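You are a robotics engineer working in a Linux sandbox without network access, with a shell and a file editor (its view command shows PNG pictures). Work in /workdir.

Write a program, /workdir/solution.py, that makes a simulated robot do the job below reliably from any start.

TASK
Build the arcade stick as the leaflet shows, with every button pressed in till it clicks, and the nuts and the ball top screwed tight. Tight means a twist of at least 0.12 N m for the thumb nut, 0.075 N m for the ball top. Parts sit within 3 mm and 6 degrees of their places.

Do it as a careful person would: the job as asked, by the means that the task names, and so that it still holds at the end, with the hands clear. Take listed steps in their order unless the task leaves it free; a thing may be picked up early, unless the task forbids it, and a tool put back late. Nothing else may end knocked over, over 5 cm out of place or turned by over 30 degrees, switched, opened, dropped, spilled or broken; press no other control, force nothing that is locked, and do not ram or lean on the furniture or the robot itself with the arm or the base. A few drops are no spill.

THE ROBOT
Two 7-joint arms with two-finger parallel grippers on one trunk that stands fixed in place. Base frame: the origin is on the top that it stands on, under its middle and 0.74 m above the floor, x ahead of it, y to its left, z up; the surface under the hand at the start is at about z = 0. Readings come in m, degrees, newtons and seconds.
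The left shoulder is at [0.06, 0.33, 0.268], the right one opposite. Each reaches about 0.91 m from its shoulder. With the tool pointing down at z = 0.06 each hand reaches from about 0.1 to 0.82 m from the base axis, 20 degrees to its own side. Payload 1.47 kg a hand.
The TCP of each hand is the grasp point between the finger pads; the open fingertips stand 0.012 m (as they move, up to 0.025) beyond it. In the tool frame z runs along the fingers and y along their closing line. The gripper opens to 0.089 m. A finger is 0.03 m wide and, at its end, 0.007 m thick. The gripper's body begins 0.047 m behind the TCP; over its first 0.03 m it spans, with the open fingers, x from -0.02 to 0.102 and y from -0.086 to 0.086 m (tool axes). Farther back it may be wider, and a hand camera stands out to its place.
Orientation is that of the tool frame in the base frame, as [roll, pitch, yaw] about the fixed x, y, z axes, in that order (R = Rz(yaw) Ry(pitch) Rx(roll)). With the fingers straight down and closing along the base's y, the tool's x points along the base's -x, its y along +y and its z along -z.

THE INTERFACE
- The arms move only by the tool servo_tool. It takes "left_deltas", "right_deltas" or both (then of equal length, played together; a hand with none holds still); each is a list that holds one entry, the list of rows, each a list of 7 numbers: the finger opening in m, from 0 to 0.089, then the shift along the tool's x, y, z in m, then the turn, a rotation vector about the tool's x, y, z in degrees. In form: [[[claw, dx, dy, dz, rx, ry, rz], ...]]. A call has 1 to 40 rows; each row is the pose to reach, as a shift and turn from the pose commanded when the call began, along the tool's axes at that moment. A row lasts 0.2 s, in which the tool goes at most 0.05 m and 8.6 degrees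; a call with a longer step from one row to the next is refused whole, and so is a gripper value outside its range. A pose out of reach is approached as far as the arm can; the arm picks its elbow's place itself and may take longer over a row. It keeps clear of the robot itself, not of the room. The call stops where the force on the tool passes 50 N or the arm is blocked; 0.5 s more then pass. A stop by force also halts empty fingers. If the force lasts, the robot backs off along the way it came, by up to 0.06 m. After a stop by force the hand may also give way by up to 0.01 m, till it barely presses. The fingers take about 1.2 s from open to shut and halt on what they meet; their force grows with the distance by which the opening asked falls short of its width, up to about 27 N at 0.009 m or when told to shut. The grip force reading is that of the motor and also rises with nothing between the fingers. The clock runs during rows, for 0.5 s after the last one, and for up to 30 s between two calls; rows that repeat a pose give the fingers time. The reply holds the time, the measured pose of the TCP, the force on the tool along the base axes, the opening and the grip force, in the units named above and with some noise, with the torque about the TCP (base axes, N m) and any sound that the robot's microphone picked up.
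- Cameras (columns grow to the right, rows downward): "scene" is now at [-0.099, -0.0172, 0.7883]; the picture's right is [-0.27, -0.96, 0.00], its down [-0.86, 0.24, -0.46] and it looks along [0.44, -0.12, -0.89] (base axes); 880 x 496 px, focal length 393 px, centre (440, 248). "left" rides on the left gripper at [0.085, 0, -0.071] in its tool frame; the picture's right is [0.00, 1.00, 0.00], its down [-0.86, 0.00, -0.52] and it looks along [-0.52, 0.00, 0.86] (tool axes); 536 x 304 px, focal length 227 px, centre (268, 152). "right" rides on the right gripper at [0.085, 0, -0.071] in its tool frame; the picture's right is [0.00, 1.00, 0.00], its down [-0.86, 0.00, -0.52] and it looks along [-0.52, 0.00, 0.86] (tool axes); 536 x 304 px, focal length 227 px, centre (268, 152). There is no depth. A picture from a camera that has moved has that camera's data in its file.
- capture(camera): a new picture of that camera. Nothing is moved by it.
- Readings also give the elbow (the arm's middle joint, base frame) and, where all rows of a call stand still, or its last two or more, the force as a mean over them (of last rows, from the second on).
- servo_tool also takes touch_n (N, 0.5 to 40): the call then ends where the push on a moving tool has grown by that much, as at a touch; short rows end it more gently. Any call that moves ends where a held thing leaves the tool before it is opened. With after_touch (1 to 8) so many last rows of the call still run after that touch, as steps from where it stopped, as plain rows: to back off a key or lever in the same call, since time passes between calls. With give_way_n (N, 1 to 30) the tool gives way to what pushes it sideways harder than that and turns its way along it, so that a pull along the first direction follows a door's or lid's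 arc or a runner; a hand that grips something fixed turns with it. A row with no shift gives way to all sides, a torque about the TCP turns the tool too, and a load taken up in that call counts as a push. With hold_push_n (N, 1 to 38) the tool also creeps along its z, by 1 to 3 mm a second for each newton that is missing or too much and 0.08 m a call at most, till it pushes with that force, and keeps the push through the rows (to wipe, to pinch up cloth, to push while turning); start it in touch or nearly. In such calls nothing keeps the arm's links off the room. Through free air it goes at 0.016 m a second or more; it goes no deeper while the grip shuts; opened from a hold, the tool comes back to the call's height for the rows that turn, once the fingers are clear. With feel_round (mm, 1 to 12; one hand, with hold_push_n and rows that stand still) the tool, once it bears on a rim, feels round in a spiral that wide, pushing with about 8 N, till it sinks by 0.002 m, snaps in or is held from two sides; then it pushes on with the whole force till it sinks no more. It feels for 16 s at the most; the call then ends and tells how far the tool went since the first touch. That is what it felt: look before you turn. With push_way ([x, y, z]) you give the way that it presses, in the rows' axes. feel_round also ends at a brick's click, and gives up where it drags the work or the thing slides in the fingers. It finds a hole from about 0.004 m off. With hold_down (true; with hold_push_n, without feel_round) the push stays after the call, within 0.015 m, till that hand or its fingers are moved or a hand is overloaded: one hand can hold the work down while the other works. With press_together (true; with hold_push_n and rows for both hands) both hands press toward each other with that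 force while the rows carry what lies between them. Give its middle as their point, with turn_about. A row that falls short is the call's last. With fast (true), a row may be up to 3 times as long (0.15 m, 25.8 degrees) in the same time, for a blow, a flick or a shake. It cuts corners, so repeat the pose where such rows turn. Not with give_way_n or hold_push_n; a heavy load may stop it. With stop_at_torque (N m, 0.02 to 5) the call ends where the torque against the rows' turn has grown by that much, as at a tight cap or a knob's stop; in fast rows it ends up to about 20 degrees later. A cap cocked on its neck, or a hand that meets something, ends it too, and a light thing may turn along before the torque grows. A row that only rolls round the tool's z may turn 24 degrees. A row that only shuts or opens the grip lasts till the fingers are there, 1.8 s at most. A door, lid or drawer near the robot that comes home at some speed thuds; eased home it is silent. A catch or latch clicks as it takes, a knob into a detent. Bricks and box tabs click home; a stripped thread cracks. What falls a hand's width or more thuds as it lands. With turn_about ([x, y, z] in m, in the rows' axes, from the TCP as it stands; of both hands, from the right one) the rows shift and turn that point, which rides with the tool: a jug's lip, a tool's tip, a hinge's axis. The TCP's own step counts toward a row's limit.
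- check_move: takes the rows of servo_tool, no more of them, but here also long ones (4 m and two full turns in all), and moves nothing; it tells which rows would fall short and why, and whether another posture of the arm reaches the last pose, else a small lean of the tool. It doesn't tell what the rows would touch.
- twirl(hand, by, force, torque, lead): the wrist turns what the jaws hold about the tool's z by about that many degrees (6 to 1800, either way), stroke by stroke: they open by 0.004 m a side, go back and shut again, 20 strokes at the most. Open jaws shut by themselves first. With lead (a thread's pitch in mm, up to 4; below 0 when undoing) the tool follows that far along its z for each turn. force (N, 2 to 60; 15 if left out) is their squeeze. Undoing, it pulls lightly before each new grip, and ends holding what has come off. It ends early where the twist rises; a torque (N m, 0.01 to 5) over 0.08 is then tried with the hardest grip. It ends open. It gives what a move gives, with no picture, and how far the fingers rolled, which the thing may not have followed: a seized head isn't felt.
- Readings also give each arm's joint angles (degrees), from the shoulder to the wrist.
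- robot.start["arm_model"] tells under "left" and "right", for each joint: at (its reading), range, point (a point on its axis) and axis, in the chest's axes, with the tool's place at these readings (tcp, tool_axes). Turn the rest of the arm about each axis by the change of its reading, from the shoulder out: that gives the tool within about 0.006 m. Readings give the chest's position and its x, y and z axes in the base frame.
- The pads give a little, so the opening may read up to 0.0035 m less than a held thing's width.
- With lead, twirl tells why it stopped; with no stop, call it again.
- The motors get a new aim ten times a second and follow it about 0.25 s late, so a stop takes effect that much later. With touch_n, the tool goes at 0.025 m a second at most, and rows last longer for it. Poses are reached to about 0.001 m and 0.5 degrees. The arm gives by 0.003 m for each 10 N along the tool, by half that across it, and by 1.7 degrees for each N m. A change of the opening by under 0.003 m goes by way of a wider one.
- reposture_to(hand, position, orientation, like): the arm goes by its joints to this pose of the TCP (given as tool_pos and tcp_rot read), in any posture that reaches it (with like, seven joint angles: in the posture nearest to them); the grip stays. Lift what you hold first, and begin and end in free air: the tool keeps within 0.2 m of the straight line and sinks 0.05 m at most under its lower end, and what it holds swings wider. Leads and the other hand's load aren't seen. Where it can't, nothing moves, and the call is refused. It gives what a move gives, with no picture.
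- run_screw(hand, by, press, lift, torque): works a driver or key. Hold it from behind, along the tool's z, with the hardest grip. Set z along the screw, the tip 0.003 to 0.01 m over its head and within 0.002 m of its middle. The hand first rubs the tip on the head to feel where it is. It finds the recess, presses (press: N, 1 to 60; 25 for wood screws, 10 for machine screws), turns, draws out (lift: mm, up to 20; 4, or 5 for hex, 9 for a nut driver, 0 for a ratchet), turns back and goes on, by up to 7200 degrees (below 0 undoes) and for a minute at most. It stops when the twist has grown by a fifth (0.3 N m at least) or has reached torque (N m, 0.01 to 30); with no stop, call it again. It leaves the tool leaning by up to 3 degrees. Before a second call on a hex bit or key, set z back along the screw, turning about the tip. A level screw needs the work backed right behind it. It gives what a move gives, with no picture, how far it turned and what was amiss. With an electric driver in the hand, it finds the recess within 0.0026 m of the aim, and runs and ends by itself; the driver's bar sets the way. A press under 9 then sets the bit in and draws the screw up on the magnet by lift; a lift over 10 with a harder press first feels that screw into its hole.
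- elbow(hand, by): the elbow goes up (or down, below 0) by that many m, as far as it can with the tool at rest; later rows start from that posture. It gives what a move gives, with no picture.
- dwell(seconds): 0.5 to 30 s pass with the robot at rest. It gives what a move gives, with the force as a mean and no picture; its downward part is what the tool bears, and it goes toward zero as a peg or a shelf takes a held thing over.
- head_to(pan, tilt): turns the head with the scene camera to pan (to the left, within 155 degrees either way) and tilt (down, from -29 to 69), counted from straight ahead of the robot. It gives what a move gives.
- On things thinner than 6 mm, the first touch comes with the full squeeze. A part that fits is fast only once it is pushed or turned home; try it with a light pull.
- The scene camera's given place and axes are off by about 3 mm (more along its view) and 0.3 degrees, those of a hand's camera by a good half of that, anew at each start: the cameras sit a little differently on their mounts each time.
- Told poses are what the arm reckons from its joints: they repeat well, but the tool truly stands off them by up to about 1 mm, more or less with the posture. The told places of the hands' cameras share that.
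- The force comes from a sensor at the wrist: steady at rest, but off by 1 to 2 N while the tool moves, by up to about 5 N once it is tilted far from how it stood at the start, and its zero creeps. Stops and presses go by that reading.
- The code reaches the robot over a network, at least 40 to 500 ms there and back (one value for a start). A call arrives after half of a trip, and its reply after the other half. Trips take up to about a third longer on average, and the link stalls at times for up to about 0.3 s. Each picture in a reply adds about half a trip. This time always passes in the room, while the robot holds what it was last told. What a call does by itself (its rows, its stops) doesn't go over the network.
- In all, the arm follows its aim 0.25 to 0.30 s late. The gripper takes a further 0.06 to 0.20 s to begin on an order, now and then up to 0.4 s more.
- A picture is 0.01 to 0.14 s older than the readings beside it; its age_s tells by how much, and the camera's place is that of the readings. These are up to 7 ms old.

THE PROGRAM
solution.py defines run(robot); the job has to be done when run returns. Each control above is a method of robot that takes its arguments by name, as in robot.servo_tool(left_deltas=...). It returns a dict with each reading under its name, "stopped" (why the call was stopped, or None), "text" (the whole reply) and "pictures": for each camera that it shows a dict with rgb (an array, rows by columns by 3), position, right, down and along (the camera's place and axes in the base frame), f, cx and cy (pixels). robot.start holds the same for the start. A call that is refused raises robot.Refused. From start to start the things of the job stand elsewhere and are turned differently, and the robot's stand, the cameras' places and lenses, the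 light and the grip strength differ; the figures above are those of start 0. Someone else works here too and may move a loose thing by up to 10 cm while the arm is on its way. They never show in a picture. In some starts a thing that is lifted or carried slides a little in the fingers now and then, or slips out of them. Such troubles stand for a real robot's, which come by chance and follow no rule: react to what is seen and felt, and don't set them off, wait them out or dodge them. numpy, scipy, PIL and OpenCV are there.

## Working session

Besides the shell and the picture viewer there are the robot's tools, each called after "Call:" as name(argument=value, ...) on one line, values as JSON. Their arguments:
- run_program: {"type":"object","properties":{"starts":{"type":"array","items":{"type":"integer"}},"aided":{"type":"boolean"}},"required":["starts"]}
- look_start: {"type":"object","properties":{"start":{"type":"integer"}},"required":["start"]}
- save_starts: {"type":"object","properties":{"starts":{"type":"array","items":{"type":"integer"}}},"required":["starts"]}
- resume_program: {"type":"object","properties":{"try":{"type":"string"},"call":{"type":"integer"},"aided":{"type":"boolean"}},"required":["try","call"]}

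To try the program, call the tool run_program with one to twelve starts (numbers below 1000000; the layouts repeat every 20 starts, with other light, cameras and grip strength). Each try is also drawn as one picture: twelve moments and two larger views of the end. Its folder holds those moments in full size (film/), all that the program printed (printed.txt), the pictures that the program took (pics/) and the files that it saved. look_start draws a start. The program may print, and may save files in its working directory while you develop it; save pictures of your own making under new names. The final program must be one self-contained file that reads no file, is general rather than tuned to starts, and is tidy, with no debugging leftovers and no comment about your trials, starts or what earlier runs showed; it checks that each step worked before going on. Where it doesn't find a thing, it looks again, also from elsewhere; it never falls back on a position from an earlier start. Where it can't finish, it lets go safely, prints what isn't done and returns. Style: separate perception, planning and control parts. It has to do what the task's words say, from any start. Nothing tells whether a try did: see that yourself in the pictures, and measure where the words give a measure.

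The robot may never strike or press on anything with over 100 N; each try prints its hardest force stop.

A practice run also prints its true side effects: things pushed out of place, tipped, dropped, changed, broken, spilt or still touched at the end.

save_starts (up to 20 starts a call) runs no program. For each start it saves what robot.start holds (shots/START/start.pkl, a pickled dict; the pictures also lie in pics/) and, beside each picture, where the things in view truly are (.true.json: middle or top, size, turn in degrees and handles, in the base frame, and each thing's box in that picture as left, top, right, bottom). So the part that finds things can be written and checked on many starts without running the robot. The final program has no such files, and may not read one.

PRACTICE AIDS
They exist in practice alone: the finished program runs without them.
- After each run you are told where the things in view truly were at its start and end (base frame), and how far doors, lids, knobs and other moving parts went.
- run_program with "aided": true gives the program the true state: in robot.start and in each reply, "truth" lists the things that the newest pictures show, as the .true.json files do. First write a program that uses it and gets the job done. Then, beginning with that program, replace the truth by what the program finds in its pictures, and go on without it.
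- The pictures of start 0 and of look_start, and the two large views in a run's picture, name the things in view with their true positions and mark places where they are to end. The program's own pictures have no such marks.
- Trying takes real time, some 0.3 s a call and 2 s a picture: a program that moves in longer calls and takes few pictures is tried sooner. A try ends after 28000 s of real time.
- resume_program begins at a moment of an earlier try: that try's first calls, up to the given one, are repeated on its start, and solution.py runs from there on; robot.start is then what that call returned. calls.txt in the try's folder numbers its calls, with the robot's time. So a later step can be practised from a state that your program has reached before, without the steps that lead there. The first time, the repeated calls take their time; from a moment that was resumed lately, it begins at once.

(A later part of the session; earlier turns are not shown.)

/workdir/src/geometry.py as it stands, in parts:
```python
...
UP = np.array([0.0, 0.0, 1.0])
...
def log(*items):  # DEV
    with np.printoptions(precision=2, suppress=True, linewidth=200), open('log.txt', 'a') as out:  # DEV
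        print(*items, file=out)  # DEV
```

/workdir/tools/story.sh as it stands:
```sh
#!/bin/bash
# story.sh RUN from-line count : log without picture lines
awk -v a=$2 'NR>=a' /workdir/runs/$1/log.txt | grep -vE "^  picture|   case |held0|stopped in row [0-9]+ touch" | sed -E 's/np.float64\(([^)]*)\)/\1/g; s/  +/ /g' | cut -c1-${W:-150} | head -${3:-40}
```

Call:
run_program(starts=[120,121,122,123,124,125,126,127], aided=true)

```text
start 120: the program ran to its end; ended at 751 s after 372 calls; force stops 0; side effects: none; picture: runs/040_start120/film.png
truly, at the start (base frame, m): encoder board middle [0.477, 0.232, 0.006], turned 29.0 degrees; lever unit middle [0.443, -0.051, 0.042], turned 17.0 degrees; control panel middle [0.283, 0.132, 0.014], turned 3.0 degrees; shaft sleeve middle [0.459, 0.006, 0.019], turned 106.0 degrees; dust washer middle [0.46, 0.071, 0.011], turned 83.0 degrees; thumb nut middle [0.379, -0.039, 0.008], turned -54.0 degrees; thumb nut middle [0.072, -0.153, 0.008], turned 117.0 degrees; thumb nut middle [0.458, -0.175, 0.008], turned -7.0 degrees; thumb nut middle [0.447, -0.38, 0.008], turned 82.0 degrees; orange button middle [0.405, -0.195, 0.014], turned -50.0 degrees; orange button middle [0.339, -0.371, 0.014], turned 128.0 degrees; teal button middle [0.317, -0.244, 0.014], turned -13.0 degrees; teal button middle [0.117, -0.216, 0.014], turned -159.0 degrees; teal button middle [0.218, -0.304, 0.014], turned 118.0 degrees; white button middle [0.149, -0.055, 0.014], turned 134.0 degrees; white button middle [0.259, -0.235, 0.014], turned -132.0 degrees
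truly, at the end (base frame, m): encoder board middle [0.294, -0.121, 0.019], turned -91.0 degrees; lever unit middle [0.258, -0.022, 0.05], turned 0.0 degrees; control panel middle [0.413, 0.059, 0.015], turned -60.0 degrees; shaft sleeve middle [0.494, 0.029, 0.007], turned 125.0 degrees; dust washer middle [0.478, 0.075, 0.017], turned 162.0 degrees; thumb nut middle [0.379, -0.039, 0.008], turned -54.0 degrees; thumb nut middle [0.072, -0.153, 0.008], turned 117.0 degrees; thumb nut middle [0.458, -0.175, 0.008], turned -7.0 degrees; thumb nut middle [0.447, -0.38, 0.008], turned 82.0 degrees; orange button middle [0.283, -0.449, 0.014], turned -98.0 degrees; orange button middle [0.405, -0.195, 0.014], turned -50.0 degrees; orange button middle [0.339, -0.371, 0.014], turned 128.0 degrees; teal button middle [0.317, -0.244, 0.014], turned -13.0 degrees; teal button middle [0.117, -0.216, 0.014], turned -159.0 degrees; teal button middle [0.218, -0.304, 0.014], turned 118.0 degrees; white button middle [0.149, -0.055, 0.014], turned 134.0 degrees
gave up panel a step makes no headway

start 121: the program crashed; ended at 2101 s after 1167 calls; force stops 1, the hardest at 50 N; side effects: none; picture: runs/040_start121/film.png
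truly, at the start (base frame, m): encoder board middle [0.432, -0.2, 0.006], turned 61.0 degrees; lever unit middle [0.427, 0.138, 0.042], turned -168.0 degrees; control panel middle [0.196, 0.063, 0.014], turned -19.0 degrees; shaft sleeve middle [0.471, -0.406, 0.019], turned -159.0 degrees; dust washer middle [0.396, 0.055, 0.011], turned 78.0 degrees; thumb nut middle [0.124, -0.189, 0.008], turned 146.0 degrees; thumb nut middle [0.457, -0.346, 0.008], turned -113.0 degrees; thumb nut middle [0.475, -0.095, 0.008], turned -113.0 degrees; thumb nut middle [0.411, -0.439, 0.008], turned -129.0 degrees; orange button middle [0.26, -0.4, 0.014], turned 76.0 degrees; orange button middle [0.451, -0.522, 0.014], turned 123.0 degrees; teal button middle [0.324, -0.525, 0.014], turned 25.0 degrees; teal button middle [0.322, -0.428, 0.014], turned -156.0 degrees; white button middle [0.414, -0.035, 0.014], turned -7.0 degrees; white button middle [0.224, -0.344, 0.014], turned 153.0 degrees; ball top middle [0.393, -0.3, 0.016], turned -176.0 degrees
truly, at the end (base frame, m): encoder board middle [0.293, -0.22, 0.019], turned -91.0 degrees; lever unit middle [0.258, -0.121, 0.05], turned 179.0 degrees; control panel middle [0.264, -0.179, 0.05], turned -91.0 degrees; shaft sleeve middle [0.439, -0.239, 0.019], turned 32.0 degrees; dust washer middle [0.396, 0.055, 0.011], turned 78.0 degrees; thumb nut middle [0.176, -0.142, 0.008], turned 10.0 degrees; thumb nut middle [0.198, -0.276, 0.064], turned -69.0 degrees; thumb nut middle [0.324, -0.278, 0.064], turned -143.0 degrees; thumb nut middle [0.328, -0.082, 0.064], turned 171.0 degrees; orange button middle [0.231, -0.256, 0.045], turned 20.0 degrees; orange button middle [0.235, -0.218, 0.045], turned -42.0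 degrees; orange button middle [0.228, -0.18, 0.045], turned 94.0 degrees; teal button middle [0.273, -0.219, 0.045], turned 159.0 degrees; teal button middle [0.269, -0.257, 0.045], turned -112.0 degrees; teal button middle [0.266, -0.181, 0.045], turned 42.0 degrees; white button middle [0.314, -0.171, 0.045], turned 122.0 degrees
gave up thumb nut no thumb nut is to be seen within reach
gave up white button a step makes no headway
Traceback (most recent call last):
  File "solution.py", line 2510, in run
    try: job.persist(job.mount,kind,seat)
         ~~~~~~~~~~~^^^^^^^^^^^^^^^^^^^^^
  File "solution.py", line 2308, in persist
    return step(*arguments)
  File "solution.py", line 2434, in mount
    self.fetch(kind)
    ~~~~~~~~~~^^^^^^
  File "solution.py", line 2417, in fetch
    part, site, manner = self.go_for(kind, reluctance)
                         ~~~~~~~~~~~^^^^^^^^^^^^^^^^^^
  File "solution.py", line 2397, in go_for
    self.seek_lost(kind)
    ~~~~~~~~~~~~~~^^^^^^
  File "solution.py", line 2389, in seek_lost
    if self.examine(picture, kind, near):
       ~~~~~~~~~~~~^^^^^^^^^^^^^^^^^^^^^
  File "solution.py", line 2379, in examine
    if self.scene.identify(self.worker.pictures_round(place, 0.19 + kind.reach), kind, place):
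                           ~~~~~~~~~~~~~~~~~~~~~~~~~~^^^^^^^^^^^^^^^^^^^^^^^^^^
  File "solution.py", line 1895, in pictures_round
    while options and len(pictures) < 3 and (picture := self.look(options, FULL_OPEN)):
                                                        ~~~~~~~~~^^^^^^^^^^^^^^^^^^^^
  File "solution.py", line 1889, in look
    return self.picture()
           ~~~~~~~~~~~~^^
  File "solution.py", line 1866, in picture
    self.link.call('dwell', seconds=0.5)
    ~~~~~~~~~~~~~~^^^^^^^^^^^^^^^^^^^^^^
  File "solution.py", line 1799, in call
    if self.reply['time'] > TIME_CAP: raise SystemError('time cap')  # DEV
                                      ^^^^^^^^^^^^^^^^^^^^^^^^^^^^^
SystemError: time cap

start 122: the program crashed; ended at 2100 s after 1062 calls; force stops 0; side effects: none; picture: runs/040_start122/film.png
truly, at the start (base frame, m): encoder board middle [0.478, -0.355, 0.006], turned 58.0 degrees; lever unit middle [0.419, -0.246, 0.042], turned -180.0 degrees; control panel middle [0.224, -0.145, 0.014], turned 2.0 degrees; shaft sleeve middle [0.501, -0.682, 0.019], turned -95.0 degrees; dust washer middle [0.399, -0.172, 0.011], turned 83.0 degrees; thumb nut middle [0.422, -0.488, 0.008], turned -49.0 degrees; thumb nut middle [0.409, -0.577, 0.008], turned -176.0 degrees; thumb nut middle [0.409, -0.725, 0.008], turned 112.0 degrees; thumb nut middle [0.463, -0.461, 0.008], turned 11.0 degrees; orange button middle [0.323, -0.719, 0.014], turned 92.0 degrees; orange button middle [0.291, -0.629, 0.014], turned -143.0 degrees; orange button middle [0.202, -0.723, 0.014], turned 25.0 degrees; teal button middle [0.2, -0.642, 0.014], turned -86.0 degrees; teal button middle [0.007, -0.629, 0.014], turned -70.0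 degrees; teal button middle [0.124, -0.677, 0.014], turned 138.0 degrees; white button middle [0.155, -0.272, 0.014], turned 99.0 degrees
truly, at the end (base frame, m): encoder board middle [0.295, -0.419, 0.019], turned -90.0 degrees; lever unit middle [0.259, -0.322, 0.05], turned 180.0 degrees; control panel middle [0.266, -0.381, 0.05], turned -90.0 degrees; shaft sleeve middle [0.501, -0.682, 0.019], turned -95.0 degrees; dust washer middle [0.399, -0.172, 0.011], turned 83.0 degrees; thumb nut middle [0.202, -0.478, 0.064], turned -21.0 degrees; thumb nut middle [0.535, -0.597, 0.009], turned -23.0 degrees; thumb nut middle [0.328, -0.478, 0.064], turned -101.0 degrees; thumb nut middle [0.328, -0.282, 0.064], turned 7.0 degrees; orange button middle [0.23, -0.383, 0.045], turned 34.0 degrees; orange button middle [0.238, -0.421, 0.045], turned -48.0 degrees; orange button middle [0.234, -0.459, 0.045], turned -33.0 degrees; teal button middle [0.276, -0.421, 0.045], turned -41.0 degrees; teal button middle [0.272, -0.459, 0.045], turned -11.0 degrees; teal button middle [0.268, -0.383, 0.045], turned -80.0 degrees; white button middle [0.316, -0.406, 0.045], turned 95.0 degrees
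gave up thumb nut a step makes no headway
Traceback (most recent call last):
  File "solution.py", line 2510, in run
    try: job.persist(job.mount,kind,seat)
         ~~~~~~~~~~~^^^^^^^^^^^^^^^^^^^^^
  File "solution.py", line 2308, in persist
    return step(*arguments)
  File "solution.py", line 2434, in mount
    self.fetch(kind)
    ~~~~~~~~~~^^^^^^
  File "solution.py", line 2417, in fetch
    part, site, manner = self.go_for(kind, reluctance)
                         ~~~~~~~~~~~^^^^^^^^^^^^^^^^^^
  File "solution.py", line 2411, in go_for
    self.examine(picture, kind)
    ~~~~~~~~~~~~^^^^^^^^^^^^^^^
  File "solution.py", line 2379, in examine
    if self.scene.identify(self.worker.pictures_round(place, 0.19 + kind.reach), kind, place):
                           ~~~~~~~~~~~~~~~~~~~~~~~~~~^^^^^^^^^^^^^^^^^^^^^^^^^^
  File "solution.py", line 1895, in pictures_round
    while options and len(pictures) < 3 and (picture := self.look(options, FULL_OPEN)):
                                                        ~~~~~~~~~^^^^^^^^^^^^^^^^^^^^
  File "solution.py", line 1889, in look
    return self.picture()
           ~~~~~~~~~~~~^^
  File "solution.py", line 1866, in picture
    self.link.call('dwell', seconds=0.5)
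    ~~~~~~~~~~~~~~^^^^^^^^^^^^^^^^^^^^^^
  File "solution.py", line 1799, in call
    if self.reply['time'] > TIME_CAP: raise SystemError('time cap')  # DEV
                                      ^^^^^^^^^^^^^^^^^^^^^^^^^^^^^
SystemError: time cap

start 123: the program ran to its end; ended at 2046 s after 1280 calls; force stops 0; side effects: none; picture: runs/040_start123/film.png
truly, at the start (base frame, m): encoder board middle [0.476, -0.484, 0.006], turned 146.0 degrees; lever unit middle [0.393, -0.189, 0.042], turned 95.0 degrees; control panel middle [0.196, -0.105, 0.014], turned -26.0 degrees; shaft sleeve middle [0.232, -0.704, 0.019], turned -100.0 degrees; dust washer middle [0.475, -0.206, 0.011], turned 125.0 degrees; thumb nut middle [0.327, -0.601, 0.008], turned -16.0 degrees; thumb nut middle [0.407, -0.413, 0.008], turned -163.0 degrees; thumb nut middle [0.384, -0.465, 0.008], turned 54.0 degrees; thumb nut middle [0.016, -0.507, 0.008], turned -133.0 degrees; orange button middle [0.285, -0.546, 0.014], turned -106.0 degrees; orange button middle [0.099, -0.468, 0.014], turned 179.0 degrees; orange button middle [0.379, -0.705, 0.014], turned -37.0 degrees; teal button middle [0.496, -0.597, 0.014], turned -172.0 degrees; teal button middle [0.268, -0.609, 0.014], turned -132.0 degrees; teal button middle [0.212, -0.749, 0.014], turned 90.0 degrees; white button middle [0.043, -0.711, 0.014], turned -85.0 degrees
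truly, at the end (base frame, m): lever unit middle [0.259, -0.323, 0.05], turned 90.0 degrees; control panel middle [0.266, -0.38, 0.05], turned -90.0 degrees; shaft sleeve middle [0.259, -0.323, 0.061], turned -15.0 degrees; dust washer middle [0.259, -0.323, 0.052], turned 158.0 degrees; thumb nut middle [0.202, -0.478, 0.064], turned 8.0 degrees; thumb nut middle [0.328, -0.478, 0.064], turned -127.0 degrees; thumb nut middle [0.328, -0.282, 0.064], turned 77.0 degrees; thumb nut middle [0.202, -0.282, 0.064], turned -124.0 degrees; orange button middle [0.234, -0.458, 0.045], turned -92.0 degrees; orange button middle [0.23, -0.382, 0.045], turned -109.0 degrees; orange button middle [0.238, -0.42, 0.045], turned 4.0 degrees; teal button middle [0.268, -0.382, 0.045], turned 178.0 degrees; teal button middle [0.276, -0.42, 0.045], turned -11.0 degrees; teal button middle [0.272, -0.458, 0.045], turned -124.0 degrees; white button middle [0.316, -0.438, 0.045], turned -17.0 degrees; white button middle [0.316, -0.372, 0.045], turned 89.0 degrees

start 124: the program ran to its end; ended at 786 s after 393 calls; force stops 0; side effects: none; picture: runs/040_start124/film.png
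truly, at the start (base frame, m): encoder board middle [0.4, 0.024, 0.006], turned -28.0 degrees; lever unit middle [0.411, -0.181, 0.042], turned -137.0 degrees; control panel middle [0.178, -0.057, 0.014], turned -5.0 degrees; shaft sleeve middle [0.423, -0.48, 0.019], turned 9.0 degrees; dust washer middle [0.502, -0.126, 0.011], turned 98.0 degrees; thumb nut middle [0.337, -0.436, 0.008], turned 177.0 degrees; thumb nut middle [0.264, -0.511, 0.008], turned -162.0 degrees; thumb nut middle [0.045, -0.493, 0.008], turned 20.0 degrees; thumb nut middle [0.282, -0.426, 0.008], turned 119.0 degrees; orange button middle [0.506, -0.361, 0.014], turned 178.0 degrees; orange button middle [0.194, -0.503, 0.014], turned -121.0 degrees; orange button middle [0.343, -0.647, 0.014], turned 130.0 degrees; teal button middle [0.483, -0.493, 0.014], turned -56.0 degrees; teal button middle [0.537, -0.584, 0.014], turned 57.0 degrees; teal button middle [0.13, -0.584, 0.014], turned 164.0 degrees; white button middle [0.197, -0.593, 0.014], turned -140.0 degrees
truly, at the end (base frame, m): encoder board middle [0.294, -0.319, 0.019], turned -90.0 degrees; lever unit middle [0.322, -0.216, 0.049], turned -83.0 degrees; control panel middle [0.262, -0.281, 0.064], turned -89.0 degrees; dust washer middle [0.502, -0.126, 0.011], turned 98.0 degrees; thumb nut middle [0.337, -0.436, 0.008], turned 177.0 degrees; thumb nut middle [0.264, -0.511, 0.008], turned -162.0 degrees; thumb nut middle [0.282, -0.426, 0.008], turned 119.0 degrees; orange button middle [0.506, -0.361, 0.014], turned 178.0 degrees; teal button middle [0.483, -0.493, 0.014], turned -56.0 degrees; white button middle [0.197, -0.593, 0.014], turned -140.0 degrees; white button middle [0.404, -0.296, 0.014],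 turned -64.0 degrees; ball top middle [0.503, -0.193, 0.016], turned 93.0 degrees; arcade stick case middle [0.264, -0.28, 0.031], turned -90.0 degrees; panel rest middle [0.178, -0.057, 0.006], turned -6.0 degrees; washer stand middle [0.502, -0.126, 0.008], turned 98.0 degrees; black thumb nut middle [0.313, 0.33, 0.052], turned -90.0 degrees
gave up lever unit a step makes no headway
gave up panel the panel slipped out of the fingers

start 125: the program crashed; ended at 2100 s after 1219 calls; force stops 0; side effects: none; picture: runs/040_start125/film.png
truly, at the start (base frame, m): encoder board middle [0.376, -0.043, 0.006], turned 65.0 degrees; lever unit middle [0.412, -0.153, 0.042], turned -31.0 degrees; control panel middle [0.203, -0.06, 0.014], turned -6.0 degrees; shaft sleeve middle [0.43, -0.375, 0.019], turned -179.0 degrees; dust washer middle [0.495, -0.051, 0.011], turned 103.0 degrees; thumb nut middle [0.491, -0.354, 0.008], turned -51.0 degrees; thumb nut middle [0.357, -0.43, 0.008], turned -87.0 degrees; thumb nut middle [0.391, -0.232, 0.008], turned -12.0 degrees; thumb nut middle [0.382, -0.595, 0.008], turned 157.0 degrees; orange button middle [0.288, -0.656, 0.014], turned 5.0 degrees; orange button middle [0.12, -0.577, 0.014], turned 162.0 degrees; orange button middle [0.471, -0.47, 0.014], turned -77.0 degrees; teal button middle [0.301, -0.512, 0.014], turned -64.0 degrees; teal button middle [0.162, -0.473, 0.014], turned -17.0 degrees; teal button middle [0.454, -0.288, 0.014], turned -144.0 degrees; white button middle [0.382, -0.481, 0.014], turned 28.0 degrees
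truly, at the end (base frame, m): encoder board middle [0.296, -0.319, 0.019], turned -89.0 degrees; lever unit middle [0.258, -0.221, 0.05], turned 0.0 degrees; control panel middle [0.266, -0.279, 0.05], turned -90.0 degrees; shaft sleeve middle [0.258, -0.221, 0.061], turned 149.0 degrees; dust washer middle [0.412, -0.239, 0.001], turned -117.0 degrees; thumb nut middle [0.445, -0.39, 0.009], turned 21.0 degrees; thumb nut middle [0.203, -0.378, 0.064], turned 6.0 degrees; thumb nut middle [0.329, -0.377, 0.064], turned -7.0 degrees; thumb nut middle [0.327, -0.181, 0.064], turned -158.0 degrees; orange button middle [0.235, -0.357, 0.045], turned -56.0 degrees; orange button middle [0.23, -0.281, 0.045], turned 119.0 degrees; orange button middle [0.238, -0.319, 0.045], turned -86.0 degrees; teal button middle [0.268, -0.281, 0.045], turned -77.0 degrees; teal button middle [0.273, -0.357, 0.045], turned -124.0 degrees; teal button middle [0.276, -0.319, 0.045], turned -148.0 degrees; white button middle [0.316, -0.27, 0.045], turned 55.0 degrees
gave up thumb nut no thumb nut is to be seen within reach
Traceback (most recent call last):
  File "solution.py", line 2510, in run
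    try: job.persist(job.mount,kind,seat)
         ~~~~~~~~~~~^^^^^^^^^^^^^^^^^^^^^
  File "solution.py", line 2308, in persist
    return step(*arguments)
  File "solution.py", line 2434, in mount
    self.fetch(kind)
    ~~~~~~~~~~^^^^^^
  File "solution.py", line 2420, in fetch
    elif self.worker.take(part, site, manner):
         ~~~~~~~~~~~~~~~~^^^^^^^^^^^^^^^^^^^^
  File "solution.py", line 2047, in take
    self.rise_to(site.hover.p[2], site.way_up)
    ~~~~~~~~~~~~^^^^^^^^^^^^^^^^^^^^^^^^^^^^^^
  File "solution.py", line 2499, in rise_to
    return original(self,height,way_up)
  File "solution.py", line 1988, in rise_to
    self.check(None if stopped == OUT_OF_REACH else stopped)
    ~~~~~~~~~~^^^^^^^^^^^^^^^^^^^^^^^^^^^^^^^^^^^^^^^^^^^^^^
  File "solution.py", line 1973, in check
    self.arm.grip(self.arm.opening + 0.018)
    ~~~~~~~~~~~~~^^^^^^^^^^^^^^^^^^^^^^^^^^
  File "solution.py", line 1775, in grip
    return self.play([self.aim], opening)
           ~~~~~~~~~^^^^^^^^^^^^^^^^^^^^^
  File "solution.py", line 1747, in play
    reply = self.link.call('servo_tool', **{f'{self.side}_deltas': [rows]}, **options)
  File "solution.py", line 1799, in call
    if self.reply['time'] > TIME_CAP: raise SystemError('time cap')  # DEV
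                                      ^^^^^^^^^^^^^^^^^^^^^^^^^^^^^
SystemError: time cap

start 126: the program ran to its end; ended at 778 s after 424 calls; force stops 0; side effects: none; picture: runs/040_start126/film.png
truly, at the start (base frame, m): encoder board middle [0.458, -0.38, 0.006], turned -108.0 degrees; lever unit middle [0.494, -0.285, 0.042], turned -118.0 degrees; control panel middle [0.246, -0.114, 0.014], turned -6.0 degrees; shaft sleeve middle [0.424, -0.304, 0.019], turned 137.0 degrees; dust washer middle [0.444, -0.144, 0.011], turned 86.0 degrees; thumb nut middle [0.18, -0.574, 0.008], turned 58.0 degrees; thumb nut middle [0.468, -0.634, 0.008], turned -30.0 degrees; thumb nut middle [0.493, -0.589, 0.008], turned 112.0 degrees; thumb nut middle [0.398, -0.618, 0.008], turned 158.0 degrees; orange button middle [0.358, -0.697, 0.014], turned 29.0 degrees; orange button middle [0.273, -0.595, 0.014], turned 14.0 degrees; orange button middle [0.477, -0.5, 0.014], turned -143.0 degrees; teal button middle [0.329, -0.577, 0.014], turned 3.0 degrees; teal button middle [0.246, -0.674, 0.014], turned 60.0 degrees; teal button middle [0.139, -0.463, 0.014], turned 60.0 degrees; white button middle [0.226, -0.739, 0.014], turned 155.0 degrees
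truly, at the end (base frame, m): encoder board middle [0.295, -0.42, 0.019], turned -90.0 degrees; lever unit middle [0.304, -0.299, 0.048], turned -107.0 degrees; control panel middle [0.246, -0.113, 0.014], turned -6.0 degrees; shaft sleeve middle [0.424, -0.304, 0.019], turned 137.0 degrees; dust washer middle [0.444, -0.144, 0.011], turned 86.0 degrees; thumb nut middle [0.468, -0.634, 0.008], turned -30.0 degrees; thumb nut middle [0.493, -0.589, 0.008], turned 112.0 degrees; thumb nut middle [0.398, -0.618, 0.008], turned 158.0 degrees; orange button middle [0.358, -0.697, 0.014], turned 29.0 degrees; orange button middle [0.273, -0.595, 0.014], turned 14.0 degrees; orange button middle [0.477, -0.5, 0.014], turned -143.0 degrees; teal button middle [0.329, -0.577, 0.014], turned 3.0 degrees; white button middle [0.415, -0.464, 0.014], turned 7.0 degrees; ball top middle [0.408, -0.247, 0.016], turned 41.0 degrees; panel rest middle [0.246, -0.114, 0.006], turned -6.0 degrees; sound chip middle [0.227, 0.054, 0.017], turned -90.0 degrees
gave up lever unit a step makes no headway
gave up panel the panel hangs askew in the fingers

start 127: the program ran to its end; ended at 739 s after 351 calls; force stops 0; side effects: none; picture: runs/040_start127/film.png
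truly, at the start (base frame, m): encoder board middle [0.389, 0.134, 0.006], turned -122.0 degrees; lever unit middle [0.405, -0.122, 0.042], turned -62.0 degrees; control panel middle [0.196, 0.048, 0.014], turned 5.0 degrees; shaft sleeve middle [0.499, -0.232, 0.019], turned -145.0 degrees; dust washer middle [0.499, -0.086, 0.011], turned 93.0 degrees; thumb nut middle [0.409, -0.514, 0.008], turned -176.0 degrees; thumb nut middle [0.319, -0.401, 0.008], turned -86.0 degrees; thumb nut middle [0.28, -0.326, 0.008], turned -113.0 degrees; orange button middle [0.235, -0.347, 0.014], turned -1.0 degrees; orange button middle [0.418, -0.362, 0.014], turned -88.0 degrees; orange button middle [0.09, -0.221, 0.014], turned 83.0 degrees; teal button middle [0.303, -0.457, 0.014], turned 78.0 degrees; teal button middle [0.16, -0.379, 0.014], turned 172.0 degrees; teal button middle [0.447, -0.279, 0.014], turned 21.0 degrees; white button middle [0.037, -0.177, 0.014], turned 36.0 degrees; white button middle [0.416, -0.461, 0.014], turned 97.0 degrees
truly, at the end (base frame, m): encoder board middle [0.295, -0.219, 0.019], turned -90.0 degrees; lever unit middle [0.26, -0.121, 0.05], turned -90.0 degrees; control panel middle [0.276, -0.179, 0.064], turned -84.0 degrees; shaft sleeve middle [0.499, -0.232, 0.019], turned -145.0 degrees; dust washer middle [0.499, -0.086, 0.011], turned 93.0 degrees; thumb nut middle [0.409, -0.514, 0.008], turned -176.0 degrees; thumb nut middle [0.319, -0.401, 0.008], turned -86.0 degrees; thumb nut middle [0.28, -0.326, 0.008], turned -113.0 degrees; orange button middle [0.235, -0.347, 0.014], turned -1.0 degrees; orange button middle [0.418, -0.362, 0.014], turned -88.0 degrees; orange button middle [0.09, -0.221, 0.014],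 turned 83.0 degrees; teal button middle [0.303, -0.457, 0.014], turned 78.0 degrees; teal button middle [0.447, -0.279, 0.014], turned 21.0 degrees; white button middle [0.037, -0.177, 0.014], turned 36.0 degrees; white button middle [0.416, -0.461, 0.014], turned 97.0 degrees; white button middle [0.15, -0.189, 0.014], turned -29.0 degrees
gave up panel a step makes no headway
```

```bash
cd /workdir && cat > tools/dropsum.py <<'EOF'
import sys,re,glob
for d in sorted(glob.glob('/workdir/runs/'+sys.argv[1]+'*')):
    L=open(d+'/log.txt').read().split('\n'); idx=[i for i,l in enumerate(L) if l.startswith('STEP')]+[len(L)]; out=[]
    for a,b in zip(idx,idx[1:]):
        seg=L[a:b]; dr=[l for l in seg if l.startswith('DROPPED')]; tr=[l for l in seg if l.startswith('TROUBLE')]
        t0=float(L[a].split()[-1]); t1=float(L[b].split()[-1]) if b<len(L) else None
        if dr or tr: out.append(f"{L[a][5:11]}@{a+1}:{'T' if dr and 'travel' in dr[0] else 'L' if dr else '-'}{len(tr)} {t1 and round(t1-t0)}{' FAIL' if any('GAVE UP' in l for l in seg) else ''}")
    print(d[-3:],' | '.join(out))
EOF
python3 tools/dropsum.py 040; grep -hE "leant|passed|crack" runs/040*/log.txt | cut -c1-200
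```

```text
120 lever @22:L1 88 | encode@54:T2 296 | panel @147:T5 None FAIL
121 lever @22:L1 84 | encode@53:T1 95 | panel @93:L1 93 | thumb @127:T1 88 | thumb @192:-4 300 FAIL | teal b@250:L1 130 | orange@361:T1 194 | white @530:T1 213 | white @717:-1 319 FAIL | shaft @903:T1 None
122 lever @22:L1 139 | encode@63:L1 93 | panel @97:T1 125 | thumb @136:L1 87 | thumb @218:-5 303 FAIL | teal b@279:L1 213 | orange@391:T1 181 | white @480:T1 155
123 lever @22:T1 193 | encode@91:T1 255 | panel @185:T1 106 | thumb @227:L1 68 | thumb @294:T2 213 | teal b@371:T1 236 | orange@530:T1 129 | white @599:L1 75 | shaft @663:L1 72 | dust w@697:L3 137 | ball t@759:T1 None
124 lever @22:T2 316 FAIL | encode@98:T1 80 | panel @130:L6 None FAIL
125 lever @22:L1 86 | encode@53:L1 81 | panel @85:L1 98 | thumb @119:L1 84 | thumb @186:-5 304 FAIL | teal b@258:L1 187 | orange@385:L1 201 | white @480:T1 160 | shaft @638:L1 85 | dust w@672:T1 None
126 lever @22:T2 314 FAIL | encode@109:T1 73 | panel @146:L4 None FAIL
127 lever @22:L1 82 | encode@53:T1 298 | panel @145:T4 None FAIL
     # 709 servo_tool 1271.1 ['heard: snap', 'stops so far: 1, the hardest at 50 N', 'stopped in row 4 (right hand): the force on the tool passed its limit at 50 N (the readings are from after the sto
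```

```bash
cd /workdir && W=170 tools/story.sh 040_start121 192 45; echo; W=170 tools/story.sh 040_start122 218 40; echo; W=170 tools/story.sh 040_start125 186 40
```

```text
STEP thumb nut [-98 -63] 272 494.6
 no grasp thumb nut [ 176.11 -141.9 15.74]
TROUBLE no thumb nut is to be seen within reach 313
 no grasp thumb nut [ 176.11 -141.9 15.74]
TROUBLE no thumb nut is to be seen within reach 351
 no grasp thumb nut [ 176.11 -141.9 15.74]
TROUBLE no thumb nut is to be seen within reach 389
 no grasp thumb nut [ 176.11 -141.9 15.74]
TROUBLE no thumb nut is to be seen within reach 427
GAVE UP thumb nut no thumb nut is to be seen within reach
STEP teal button [2 2] 427 795.0
 approach teal button [ 176.15 -431.92 0. ] leaning 20 3.5 0.0328 0.014
 seen [ 175.53 -433.17 0. ] 0.0 0.96 TRUE [176, -432, 14] yaw -69.0 tilt 0 z [0.0, 0.029]
 grip 0.0328 [ 0.42 -0.36 -0.11]
DROPPED teal button lift [ 182.39 -437.4 86.97] 5
TROUBLE the teal button slipped out of the fingers 440
SEEK teal button [ 182.23 -436.95] 441
 strays teal button [(192, -429, 17, 87, 0.57, 1.0)]
 identify teal button [ 192.95 -428.15 13.39] axis [0.75 0.65 0.11] 83.5 0.61 1.0
 TRUE [204, -418, 16] yaw -51.0 tilt 84 z [-0.006, 0.037]
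 approach teal button [ 192.95 -428.15 13.39] leaning 30 5.3 0.0328 0.014
 fallen seen [0. 0.36 0. ] 0.57 1.0
 seen [ 192.95 -427.8 13.39] -0.1 2.0 TRUE [204, -418, 16] yaw -51.0 tilt 84 z [-0.006, 0.037]
 grip 0.0323 [0.4 0.06 0.3 ]
 set down [ 395.05 -224.69 -0.8 ] 0 54 fall -0.8
SEEK teal button [ 395.05 -224.69] 469
 strays teal button [(394, -225, -2, 1, 0.71, 1.0), (395, -226, 0, 0, 0.6, 1.0)]
 identify teal button [ 395.13 -225.99 -0.29] axis [0.01 0.02 1. ] 1.2 0.61 1.0
 TRUE [395, -224, 14] yaw 29.0 tilt 0 z [0.0, 0.029]
 approach teal button [ 395.13 -225.99 0. ] 0 1.9 0.0328 0.014
 fallen seen [0.04 0.28 0. ] 0.53 1.0
 seen [ 395.17 -225.71 0. ] 0.0 2.0 TRUE [395, -224, 14] yaw 29.0 tilt 0 z [0.0, 0.029]
 grip 0.0328 [ 0.63 -0.29 0.13]
 hover teal button 2.0 0.0
 held [1.07 0.75 0. ] [ 265.48 -182.05 129.9 ] 13.9 lean 0.1 0.7 0.84 TRUE [265, -181, 144] yaw 42.0 tilt 0 z [0.13, 0.159]
 left -1.2 [-0.57 -0.15] TRUE [264, -181, 57] yaw 42.0 tilt 0 z [0.043, 0.072]
 press 7 1 1.1
 sits teal button [0. 0.11] 0.59 1.0 colour 0.85
STEP teal button [40 10] 505 925.2
 approach teal button [ 323.24 -524.43 0. ] leaning 20 3.9 0.0328 0.014
 seen [ 323.32 -525.04 0. ] 0.0 1.09 TRUE [324, -525, 14] yaw 25.0 tilt 0 z [0.0, 0.029]
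 grip 0.0328 [-0.22 0.5 -0.21]
 set down [ 394.41 -434.65 0.2 ] 0 20 fall 0.2
SEEK teal button [ 394.41 -434.65] 520
 strays teal button [(394, -435, -2, 1, 0.71, 1.0), (394, -435, 0, 0, 0.59, 1.0)]

STEP thumb nut [-98 -63] 318 633.0
 no grasp thumb nut [ 538.19 -589.34 9.21]
TROUBLE no thumb nut is to be seen within reach 355
 no grasp thumb nut [ 538.19 -589.34 9.21]
TROUBLE no thumb nut is to be seen within reach 392
 no grasp thumb nut [ 538.19 -589.34 9.21]
TROUBLE no thumb nut is to be seen within reach 430
 no grasp thumb nut [ 538.19 -589.34 9.21]
TROUBLE no thumb nut is to be seen within reach 467
 no grasp thumb nut [ 538.19 -589.34 9.21]
TROUBLE a step makes no headway 470
GAVE UP thumb nut a step makes no headway
STEP teal button [2 2] 470 935.9
 approach teal button [ 124.27 -676.82 0. ] 0 3.1 0.0328 0.014
 seen [ 123.97 -676.34 0. ] 0.0 0.92 TRUE [124, -677, 14] yaw 138.0 tilt 0 z [0.0, 0.029]
 grip 0.0325 [ 0.03 -0.46 -0.07]
DROPPED teal button lift [ 123.94 -676.98 120.54] 12
TROUBLE the teal button slipped out of the fingers 484
SEEK teal button [ 123.95 -676.07] 485
 strays teal button [(169, -623, 33, 179, 0.62, 1.0), (168, -623, 0, 0, 0.53, 1.0)]
 identify teal button [ 170.22 -622.14 28.66] axis [-0.02 0.01 -1. ] 178.6 0.65 0.93
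 TRUE [170, -622, 14] yaw 141.0 tilt 180 z [0.0, 0.029]
 approach teal button [ 170.22 -622.14 28.66] leaning 36 27.6 0.0328 0.014
 fallen seen [ 0.63 -0.12 0. ] 0.58 1.0
 seen [ 170.85 -622.26 28.66] 0.0 2.0 TRUE [170, -622, 14] yaw 141.0 tilt 180 z [0.0, 0.029]
 grip 0.0325 [ 0.8 0.15 -0.25]
 set down [ 364.98 -630.52 19.05] 91 54 fall 2.4
SEEK teal button [ 364.98 -630.52] 513
 strays teal button [(366, -630, 21, 90, 0.52, 1.0)]
 identify teal button [ 367.04 -629.51 14.19] axis [0.86 0.5 0.12] 83.0 0.62 1.0
 TRUE [379, -622, 16] yaw 94.0 tilt 84 z [-0.005, 0.037]
 approach teal button [ 367.04 -629.51 14.19] leaning 30 6.2 0.0328 0.014
 fallen seen [-0.03 0.99 0. ] 0.56 1.0
 seen [ 367. -628.52 14.19] -1.8 2.0 TRUE [379, -622, 16] yaw 94.0 tilt 84 z [-0.005, 0.037]
 grip 0.0325 [-0.45 -0.34 -0.5 ]
 set down [ 410.94 -600.59 1.25] 0 53 fall 1.2
SEEK teal button [ 410.94 -600.59] 541
 strays teal button [(410, -599, -2, 0, 0.78, 1.0), (410, -600, 0, 0, 0.71, 1.0)]
 identify teal button [ 410.69 -599.53 0.48] axis [-0.05 -0.02 1. ] 2.9 0.59 1.0
 TRUE [410, -600, 14] yaw -110.0 tilt 0 z [0.0, 0.029]

STEP thumb nut [-98 -63] 266 474.4
 no grasp thumb nut [ 440.36 -396.52 5.28]
TROUBLE no thumb nut is to be seen within reach 308
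 no grasp thumb nut [ 440.36 -396.52 5.28]
TROUBLE no thumb nut is to be seen within reach 347
 no grasp thumb nut [ 440.36 -396.52 5.28]
TROUBLE no thumb nut is to be seen within reach 385
 no grasp thumb nut [ 440.36 -396.52 5.28]
TROUBLE no thumb nut is to be seen within reach 424
 no grasp thumb nut [ 440.36 -396.52 5.28]
TROUBLE no thumb nut is to be seen within reach 463
GAVE UP thumb nut no thumb nut is to be seen within reach
STEP teal button [2 2] 463 778.7
 approach teal button [ 300.46 -513.04 0. ] 0 1.2 0.0328 0.014
 seen [ 300.19 -512.24 0. ] 0.0 0.96 TRUE [301, -512, 14] yaw -64.0 tilt 0 z [0.0, 0.029]
 grip 0.0325 [ 0.11 -0.46 0.03]
DROPPED teal button lift [ 300.08 -512.18 85.75] 4
TROUBLE the teal button slipped out of the fingers 476
SEEK teal button [ 300.24 -511.55] 477
 strays teal button [(308, -517, 16, 86, 0.66, 1.0)]
 identify teal button [ 308.4 -516.64 14.18] axis [ 0.69 -0.72 0.1 ] 84.2 0.7 0.97
 TRUE [319, -527, 16] yaw -119.0 tilt 84 z [-0.007, 0.039]
 approach teal button [ 308.4 -516.64 14.18] leaning 0 22.4 0.029 0.014
 fallen seen [ 0.26 -0.05 0. ] 0.7 1.0
 seen [ 308.66 -516.69 14.18] -0.3 2.0 TRUE [319, -527, 16] yaw -119.0 tilt 84 z [-0.007, 0.039]
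 grip 0.0287 [-0.69 0.35 0.89]
 set down [ 455.42 -195.45 14.25] 84 0 fall 0.4
SEEK teal button [ 455.42 -195.45] 505
 strays teal button [(455, -197, 14, 84, 0.82, 1.0)]
 identify teal button [ 455.46 -196.93 14.59] axis [-0.21 0.97 0.11] 83.7 0.68 1.0
 TRUE [453, -183, 16] yaw 41.0 tilt 84 z [-0.005, 0.036]
 approach teal button [ 455.46 -196.93 14.59] leaning 30 4.9 0.0328 0.014
 fallen seen [0.1 1.48 0. ] 0.54 1.0
 seen [ 455.56 -195.46 14.59] 2.7 2.0 TRUE [453, -183, 16] yaw 41.0 tilt 84 z [-0.005, 0.036]
 grip 0.0325 [-0.01 0.08 -0.43]
 set down [ 439.59 -149.62 3.1 ] 0 54 fall 3.1
SEEK teal button [ 439.59 -149.62] 533
 strays teal button [(439, -149, 0, 0, 0.63, 1.0), (439, -149, -3, 1, 0.62, 1.0)]
 identify teal button [ 438.29 -150.1 1.11] axis [0.05 0.05 1. ] 3.7 0.61 1.0
 TRUE [440, -149, 14] yaw -87.0 tilt 0 z [0.0, 0.029]
```

```bash
cd /workdir && for a in "040_start124 22 34" "040_start126 22 36" ; do echo "== $a"; W=165 tools/story.sh $a; done
```

```text
== 040_start124 22 34
STEP lever unit [-58 -6] 36 63.8
 approach lever unit [ 409.71 -181.58 0. ] 0 1.7 0.052 0.014
 seen [ 410.42 -181.03 0. ] 0.0 1.03 TRUE [411, -181, 42] yaw -137.0 tilt 0 z [0.0, 0.083]
 grip 0.052 [ 0.68 -0.07 0.33]
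 hover lever unit 2.1 0.0
DROPPED lever unit travel [ 297.71 -214.08 186.27] 9
TROUBLE the lever unit slipped out of the fingers 50
 hover lever unit 1.8 0.0
 sits lever unit [ 0.96 -1.63] 0.25 1.0 colour 0.22
 sits lever unit [ 0.96 -1.63] 0.25 1.0 colour 0.22
SEEK lever unit [ 297.9 -215.38] 53
 strays lever unit [(250, -209, 88, 175, 0.52, 1.0), (252, -222, 89, 179, 0.46, 1.0), (252, -217, 89, 178, 0.43, 1.0), (257, -122, 2, 3, 0.43, 1.0)]
 identify lever unit [ 294.14 -195.74 35.77] axis [-0. 1. 0.01] 89.3 0.34 1.0
 identify lever unit [ 241.29 -194.26 89.4 ] axis [ 0. 0.07 -1. ] 175.9 0.33 1.0
 strays lever unit [(300, -225, 11, 11, 0.48, 1.0), (301, -220, 67, 133, 0.43, 0.99), (372, -256, 24, 88, 0.53, 1.0), (295, -216, 60, 133, 0.41, 0.95)]
 identify lever unit [ 302.67 -229.06 10.34] axis [ 0.03 -0.02 1. ] 2.0 0.35 1.0
 identify lever unit [ 302.96 -217.15 9.76] axis [ 0.03 -0. 1. ] 1.6 0.31 1.0
 strays lever unit [(288, -200, 71, 133, 0.46, 1.0), (289, -195, 65, 130, 0.43, 1.0), (288, -199, 87, 178, 0.41, 1.0), (252, -113, 1, 3, 0.44, 1.0)]
 identify lever unit [ 293.15 -201.11 34.45] axis [-0. 1. -0.] 90.2 0.31 1.0
 identify lever unit [ 264.12 -123.02 81.92] axis [-0.02 0.13 -0.99] 172.3 0.23 1.0
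 strays lever unit [(414, 137, 61, 137, 0.45, 1.0), (420, 162, 28, 91, 0.44, 1.0), (421, 164, 26, 90, 0.44, 1.0), (311, -161, 32, 86, 0.42, 1.0)]
 identify lever unit [392.34 197.68 83.76] axis [ 0.71 0.01 -0.7 ] 134.6 0.29 1.0
 identify lever unit [457.71 216.67 105.41] axis [-0.01 0. -1. ] 179.1 0.38 0.9
 strays lever unit [(544, -79, 60, 134, 0.54, 0.7), (546, -78, 59, 135, 0.54, 0.7), (186, -308, 71, 137, 0.41, 0.82), (186, -308, 72, 137, 0.41, 0.82)]
 identify lever unit [572.32 -70.67 83.8 ] axis [-0.07 -0.05 -1. ] 175.2 0.24 1.0
 identify lever unit [ 171.01 -285.21 72.12] axis [ 0.68 0. -0.73] 137.1 0.26 1.0
 strays lever unit [(310, -367, 84, 173, 0.47, 1.0), (251, -427, 60, 135, 0.54, 0.62), (269, -427, 59, 135, 0.48, 0.72), (310, -224, 24, 45, 0.45, 0.82)]
 identify lever unit [ 317.53 -362.93 91.07] axis [-0.05 0.08 -1. ] 174.6 0.26 0.96
 identify lever unit [ 275.75 -353.52 23.9 ] axis [ 0. -1. 0.06] 86.5 0.26 0.89
TROUBLE a step makes no headway 186
GAVE UP lever unit a step makes no headway
STEP encoder board [40 30] 187 380.2
 approach encoder board [399.7 24.85 0. ] leaning 20 3.9 0.04 0.014
 seen [399.98 24.64 0. ] -0.1 1.08 TRUE [400, 24, 6] yaw -28.0 tilt 0 z [0.0, 0.011]
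== 040_start126 22 36
STEP lever unit [-58 -6] 37 57.9
 approach lever unit [ 493.61 -284.5 0. ] 0 2.0 0.052 0.014
 seen [ 494.17 -283.93 0. ] 0.5 0.95 TRUE [494, -285, 42] yaw -118.0 tilt 0 z [0.0, 0.083]
 grip 0.0521 [-0.47 -0.07 -0.17]
 hover lever unit 6.9 0.0
 # 48 servo_tool 84.8 ['heard: thud'] [ 0.2 0. -0.3]
DROPPED lever unit travel [ 296.79 -329.22 207.02] 8
TROUBLE the lever unit slipped out of the fingers 51
 hover lever unit 6.2 0.0
 sits lever unit [1.84 1.32] 0.15 1.0 colour 0.22
 sits lever unit [1.84 1.32] 0.15 1.0 colour 0.22
SEEK lever unit [ 298.56 -330.92] 54
 strays lever unit [(289, -344, 35, 91, 0.6, 1.0), (297, -321, 25, 44, 0.4, 1.0), (244, -321, 67, 133, 0.38, 1.0), (301, -186, 82, 178, 0.46, 1.0)]
 identify lever unit [ 288.12 -293.66 91.2 ] axis [-0.11 -0.02 -0.99] 173.5 0.3 1.0
 identify lever unit [ 307.41 -287.73 67.98] axis [-0.22 -0.69 -0.69] 133.3 0.3 1.0
 strays lever unit [(305, -350, 65, 134, 0.53, 0.88), (287, -345, 34, 89, 0.46, 0.85), (272, -285, 25, 43, 0.49, 0.76), (329, -175, 59, 135, 0.47, 0.92)]
 identify lever unit [ 291.06 -338.62 33.14] axis [0.28 0.94 0.16] 80.5 0.38 1.0
 identify lever unit [ 290.69 -340.36 33.44] axis [0.27 0.96 0.07] 85.8 0.36 1.0
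 strays lever unit [(295, -292, 89, 175, 0.45, 1.0), (312, -309, 31, 82, 0.42, 0.63), (311, -309, 32, 83, 0.41, 0.64), (280, -174, 84, 174, 0.51, 0.67)]
 identify lever unit [ 285.56 -290.91 90.95] axis [-0.04 -0. -1. ] 177.9 0.32 1.0
 identify lever unit [ 260.78 -154.78 100.06] axis [ 0.03 -0.11 -0.99] 173.5 0.25 1.0
 strays lever unit [(420, 63, 26, 90, 0.43, 1.0), (421, 64, 26, 89, 0.42, 1.0), (420, 64, 25, 89, 0.41, 1.0), (185, -348, 65, 132, 0.4, 0.73)]
 identify lever unit [409.77 103.82 67.93] axis [ 0.65 -0.01 -0.76] 139.8 0.25 1.0
 identify lever unit [ 238.82 -286.69 29.42] axis [ 0.12 -0.68 0.72] 44.1 0.27 0.84
 strays lever unit [(288, -193, 85, 174, 0.47, 0.75), (288, -193, 85, 174, 0.47, 0.75), (288, -193, 85, 174, 0.46, 0.75), (280, -318, 70, 137, 0.38, 1.0)]
 identify lever unit [ 287.78 -134.78 62.91] axis [ 0.05 -0.64 -0.77] 140.2 0.23 1.0
 identify lever unit [ 289.56 -341.99 36.37] axis [0.23 0.97 0.04] 87.6 0.33 1.0
 strays lever unit [(310, -467, 84, 173, 0.51, 1.0), (266, -466, 83, 174, 0.43, 1.0), (303, -368, 35, 94, 0.44, 0.87), (220, -522, 25, 84, 0.42, 0.7)]
 identify lever unit [ 334.63 -472.38 121. ] axis [-0.08 -0.07 -0.99] 174.0 0.29 0.86
 identify lever unit [ 227.22 -473.12 101.92] axis [ 0.1 0.16 -0.98] 169.3 0.23 0.96
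 strays lever unit [(295, -465, 80, 176, 0.44, 1.0), (271, -466, 82, 175, 0.43, 1.0), (270, -466, 83, 175, 0.43, 1.0), (284, -363, 34, 88, 0.46, 0.74)]
 identify lever unit [ 330.3 -472.03 121. ] axis [-0.05 -0.07 -1. ] 175.0 0.27 0.86
 identify lever unit [ 295.97 -322.31 26.55] axis [0.19 0.7 0.69] 46.7 0.38 1.0
TROUBLE a step makes no headway 210
GAVE UP lever unit a step makes no headway
STEP encoder board [40 30] 211 371.7
```

```bash
cd /workdir && for a in "040_start120 147 42" "040_start127 145 40" ; do echo "== $a"; W=165 tools/story.sh $a; done
```

```text
== 040_start120 147 42
STEP panel (0, 0) 224 447.1
 approach panel [284.02 132.48 12. ] 30 3.3 0.0595 0.0085
 seen [283.38 131.86 12. ] 0.0 1.34 TRUE [283, 132, 14] yaw 3.0 tilt 0 z [0.012, 0.015]
 grip 0.0601 [-0.17 0.01 0.49]
DROPPED panel travel [356.89 23.95 166.75] 5
TROUBLE the panel slipped out of the fingers 238
 hover panel 2.2 0.0
 sits panel [5.5 4.64 0. ] 0.13 0.56
 sits panel [5.5 4.64 0. ] 0.13 0.56
SEEK panel [352.19 16.49] 241
 strays panel [(413, 59, 14, 1, 0.8, 0.92)]
 identify panel [412.59 58.82 13.07] axis [0.01 0.03 1. ] 1.6 0.75 0.89
 TRUE [413, 59, 15] yaw -60.0 tilt 2 z [0.01, 0.02]
 no grasp panel [412.59 58.82 13.07]
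TROUBLE no panel is to be seen within reach 291
 no grasp panel [412.59 58.82 13.07]
TROUBLE no panel is to be seen within reach 327
 no grasp panel [412.59 58.82 13.07]
TROUBLE no panel is to be seen within reach 363
 no grasp panel [412.59 58.82 13.07]
TROUBLE a step makes no headway 372
GAVE UP panel a step makes no headway
== 040_start127 145 40
STEP panel (0, 0) 231 438.3
 approach panel [195.73 48.51 12. ] 30 1.9 0.0595 0.0085
 seen [195.62 47.88 12. ] 0.0 1.32 TRUE [196, 48, 14] yaw 5.0 tilt 0 z [0.012, 0.015]
 grip 0.06 [0.12 0.16 0.89]
DROPPED panel travel [325.21 -51.72 146.4 ] 3
TROUBLE the panel slipped out of the fingers 245
 hover panel 2.0 0.0
 sits panel [6.31 4.2 0. ] 0.12 0.54
 sits panel [6.31 4.2 0. ] 0.12 0.54
SEEK panel [323.6 -61.98] 249
 strays panel []
 strays panel []
 strays panel [(326, -51, 50, 22, 0.71, 0.79), (327, -52, 45, 18, 0.45, 0.8)]
 identify panel [326.08 -51.65 51.28] axis [-0.08 0.37 0.92] 22.4 0.78 0.92
 TRUE [326, -51, 52] yaw -44.0 tilt 23 z [0.0, 0.105]
 approach panel [326.08 -51.65 51.28] 18 1.8 0.0595 0.0085
 fallen seen [0.1 0.18 0. ] 0.9 0.86
 seen [326.18 -51.47 51.28] 0.0 2.0 TRUE [326, -51, 52] yaw -44.0 tilt 23 z [0.0, 0.105]
 grip 0.06 [-0.31 -0.5 0.86]
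 hover panel 4.4 0.0
 held [ 0.69 -2.13 -0.21] [ 262.99 -179.31 130.46] -90.6 lean 0.1 0.75 0.55 TRUE [264, -179, 131] yaw -91.0 tilt 1 z [0.127, 0.135]
 # 283 servo_tool 537.2 ['stopped in row 5 (right hand): the held thing left the tool'] [ 0.1 0.1 -1.4]
TROUBLE the panel slipped out of the fingers 284
 hover panel 1.6 0.0
 sits panel [5.61 7.55 0. ] 0.12 0.56
 sits panel [5.61 7.55 0. ] 0.12 0.56
SEEK panel [ 264.38 -179.39] 288
 strays panel []
 strays panel []
 strays panel []
 strays panel []
 strays panel [(244, -154, 5, 1, 0.37, 0.76)]
 identify panel [ 270.02 -194.37 46.87] axis [ 0.31 -0.16 0.94] 20.1 0.19 0.68
 strays panel []
 strays panel []
 strays panel []
 strays panel []
 strays panel []
 strays panel []
 strays panel []
```

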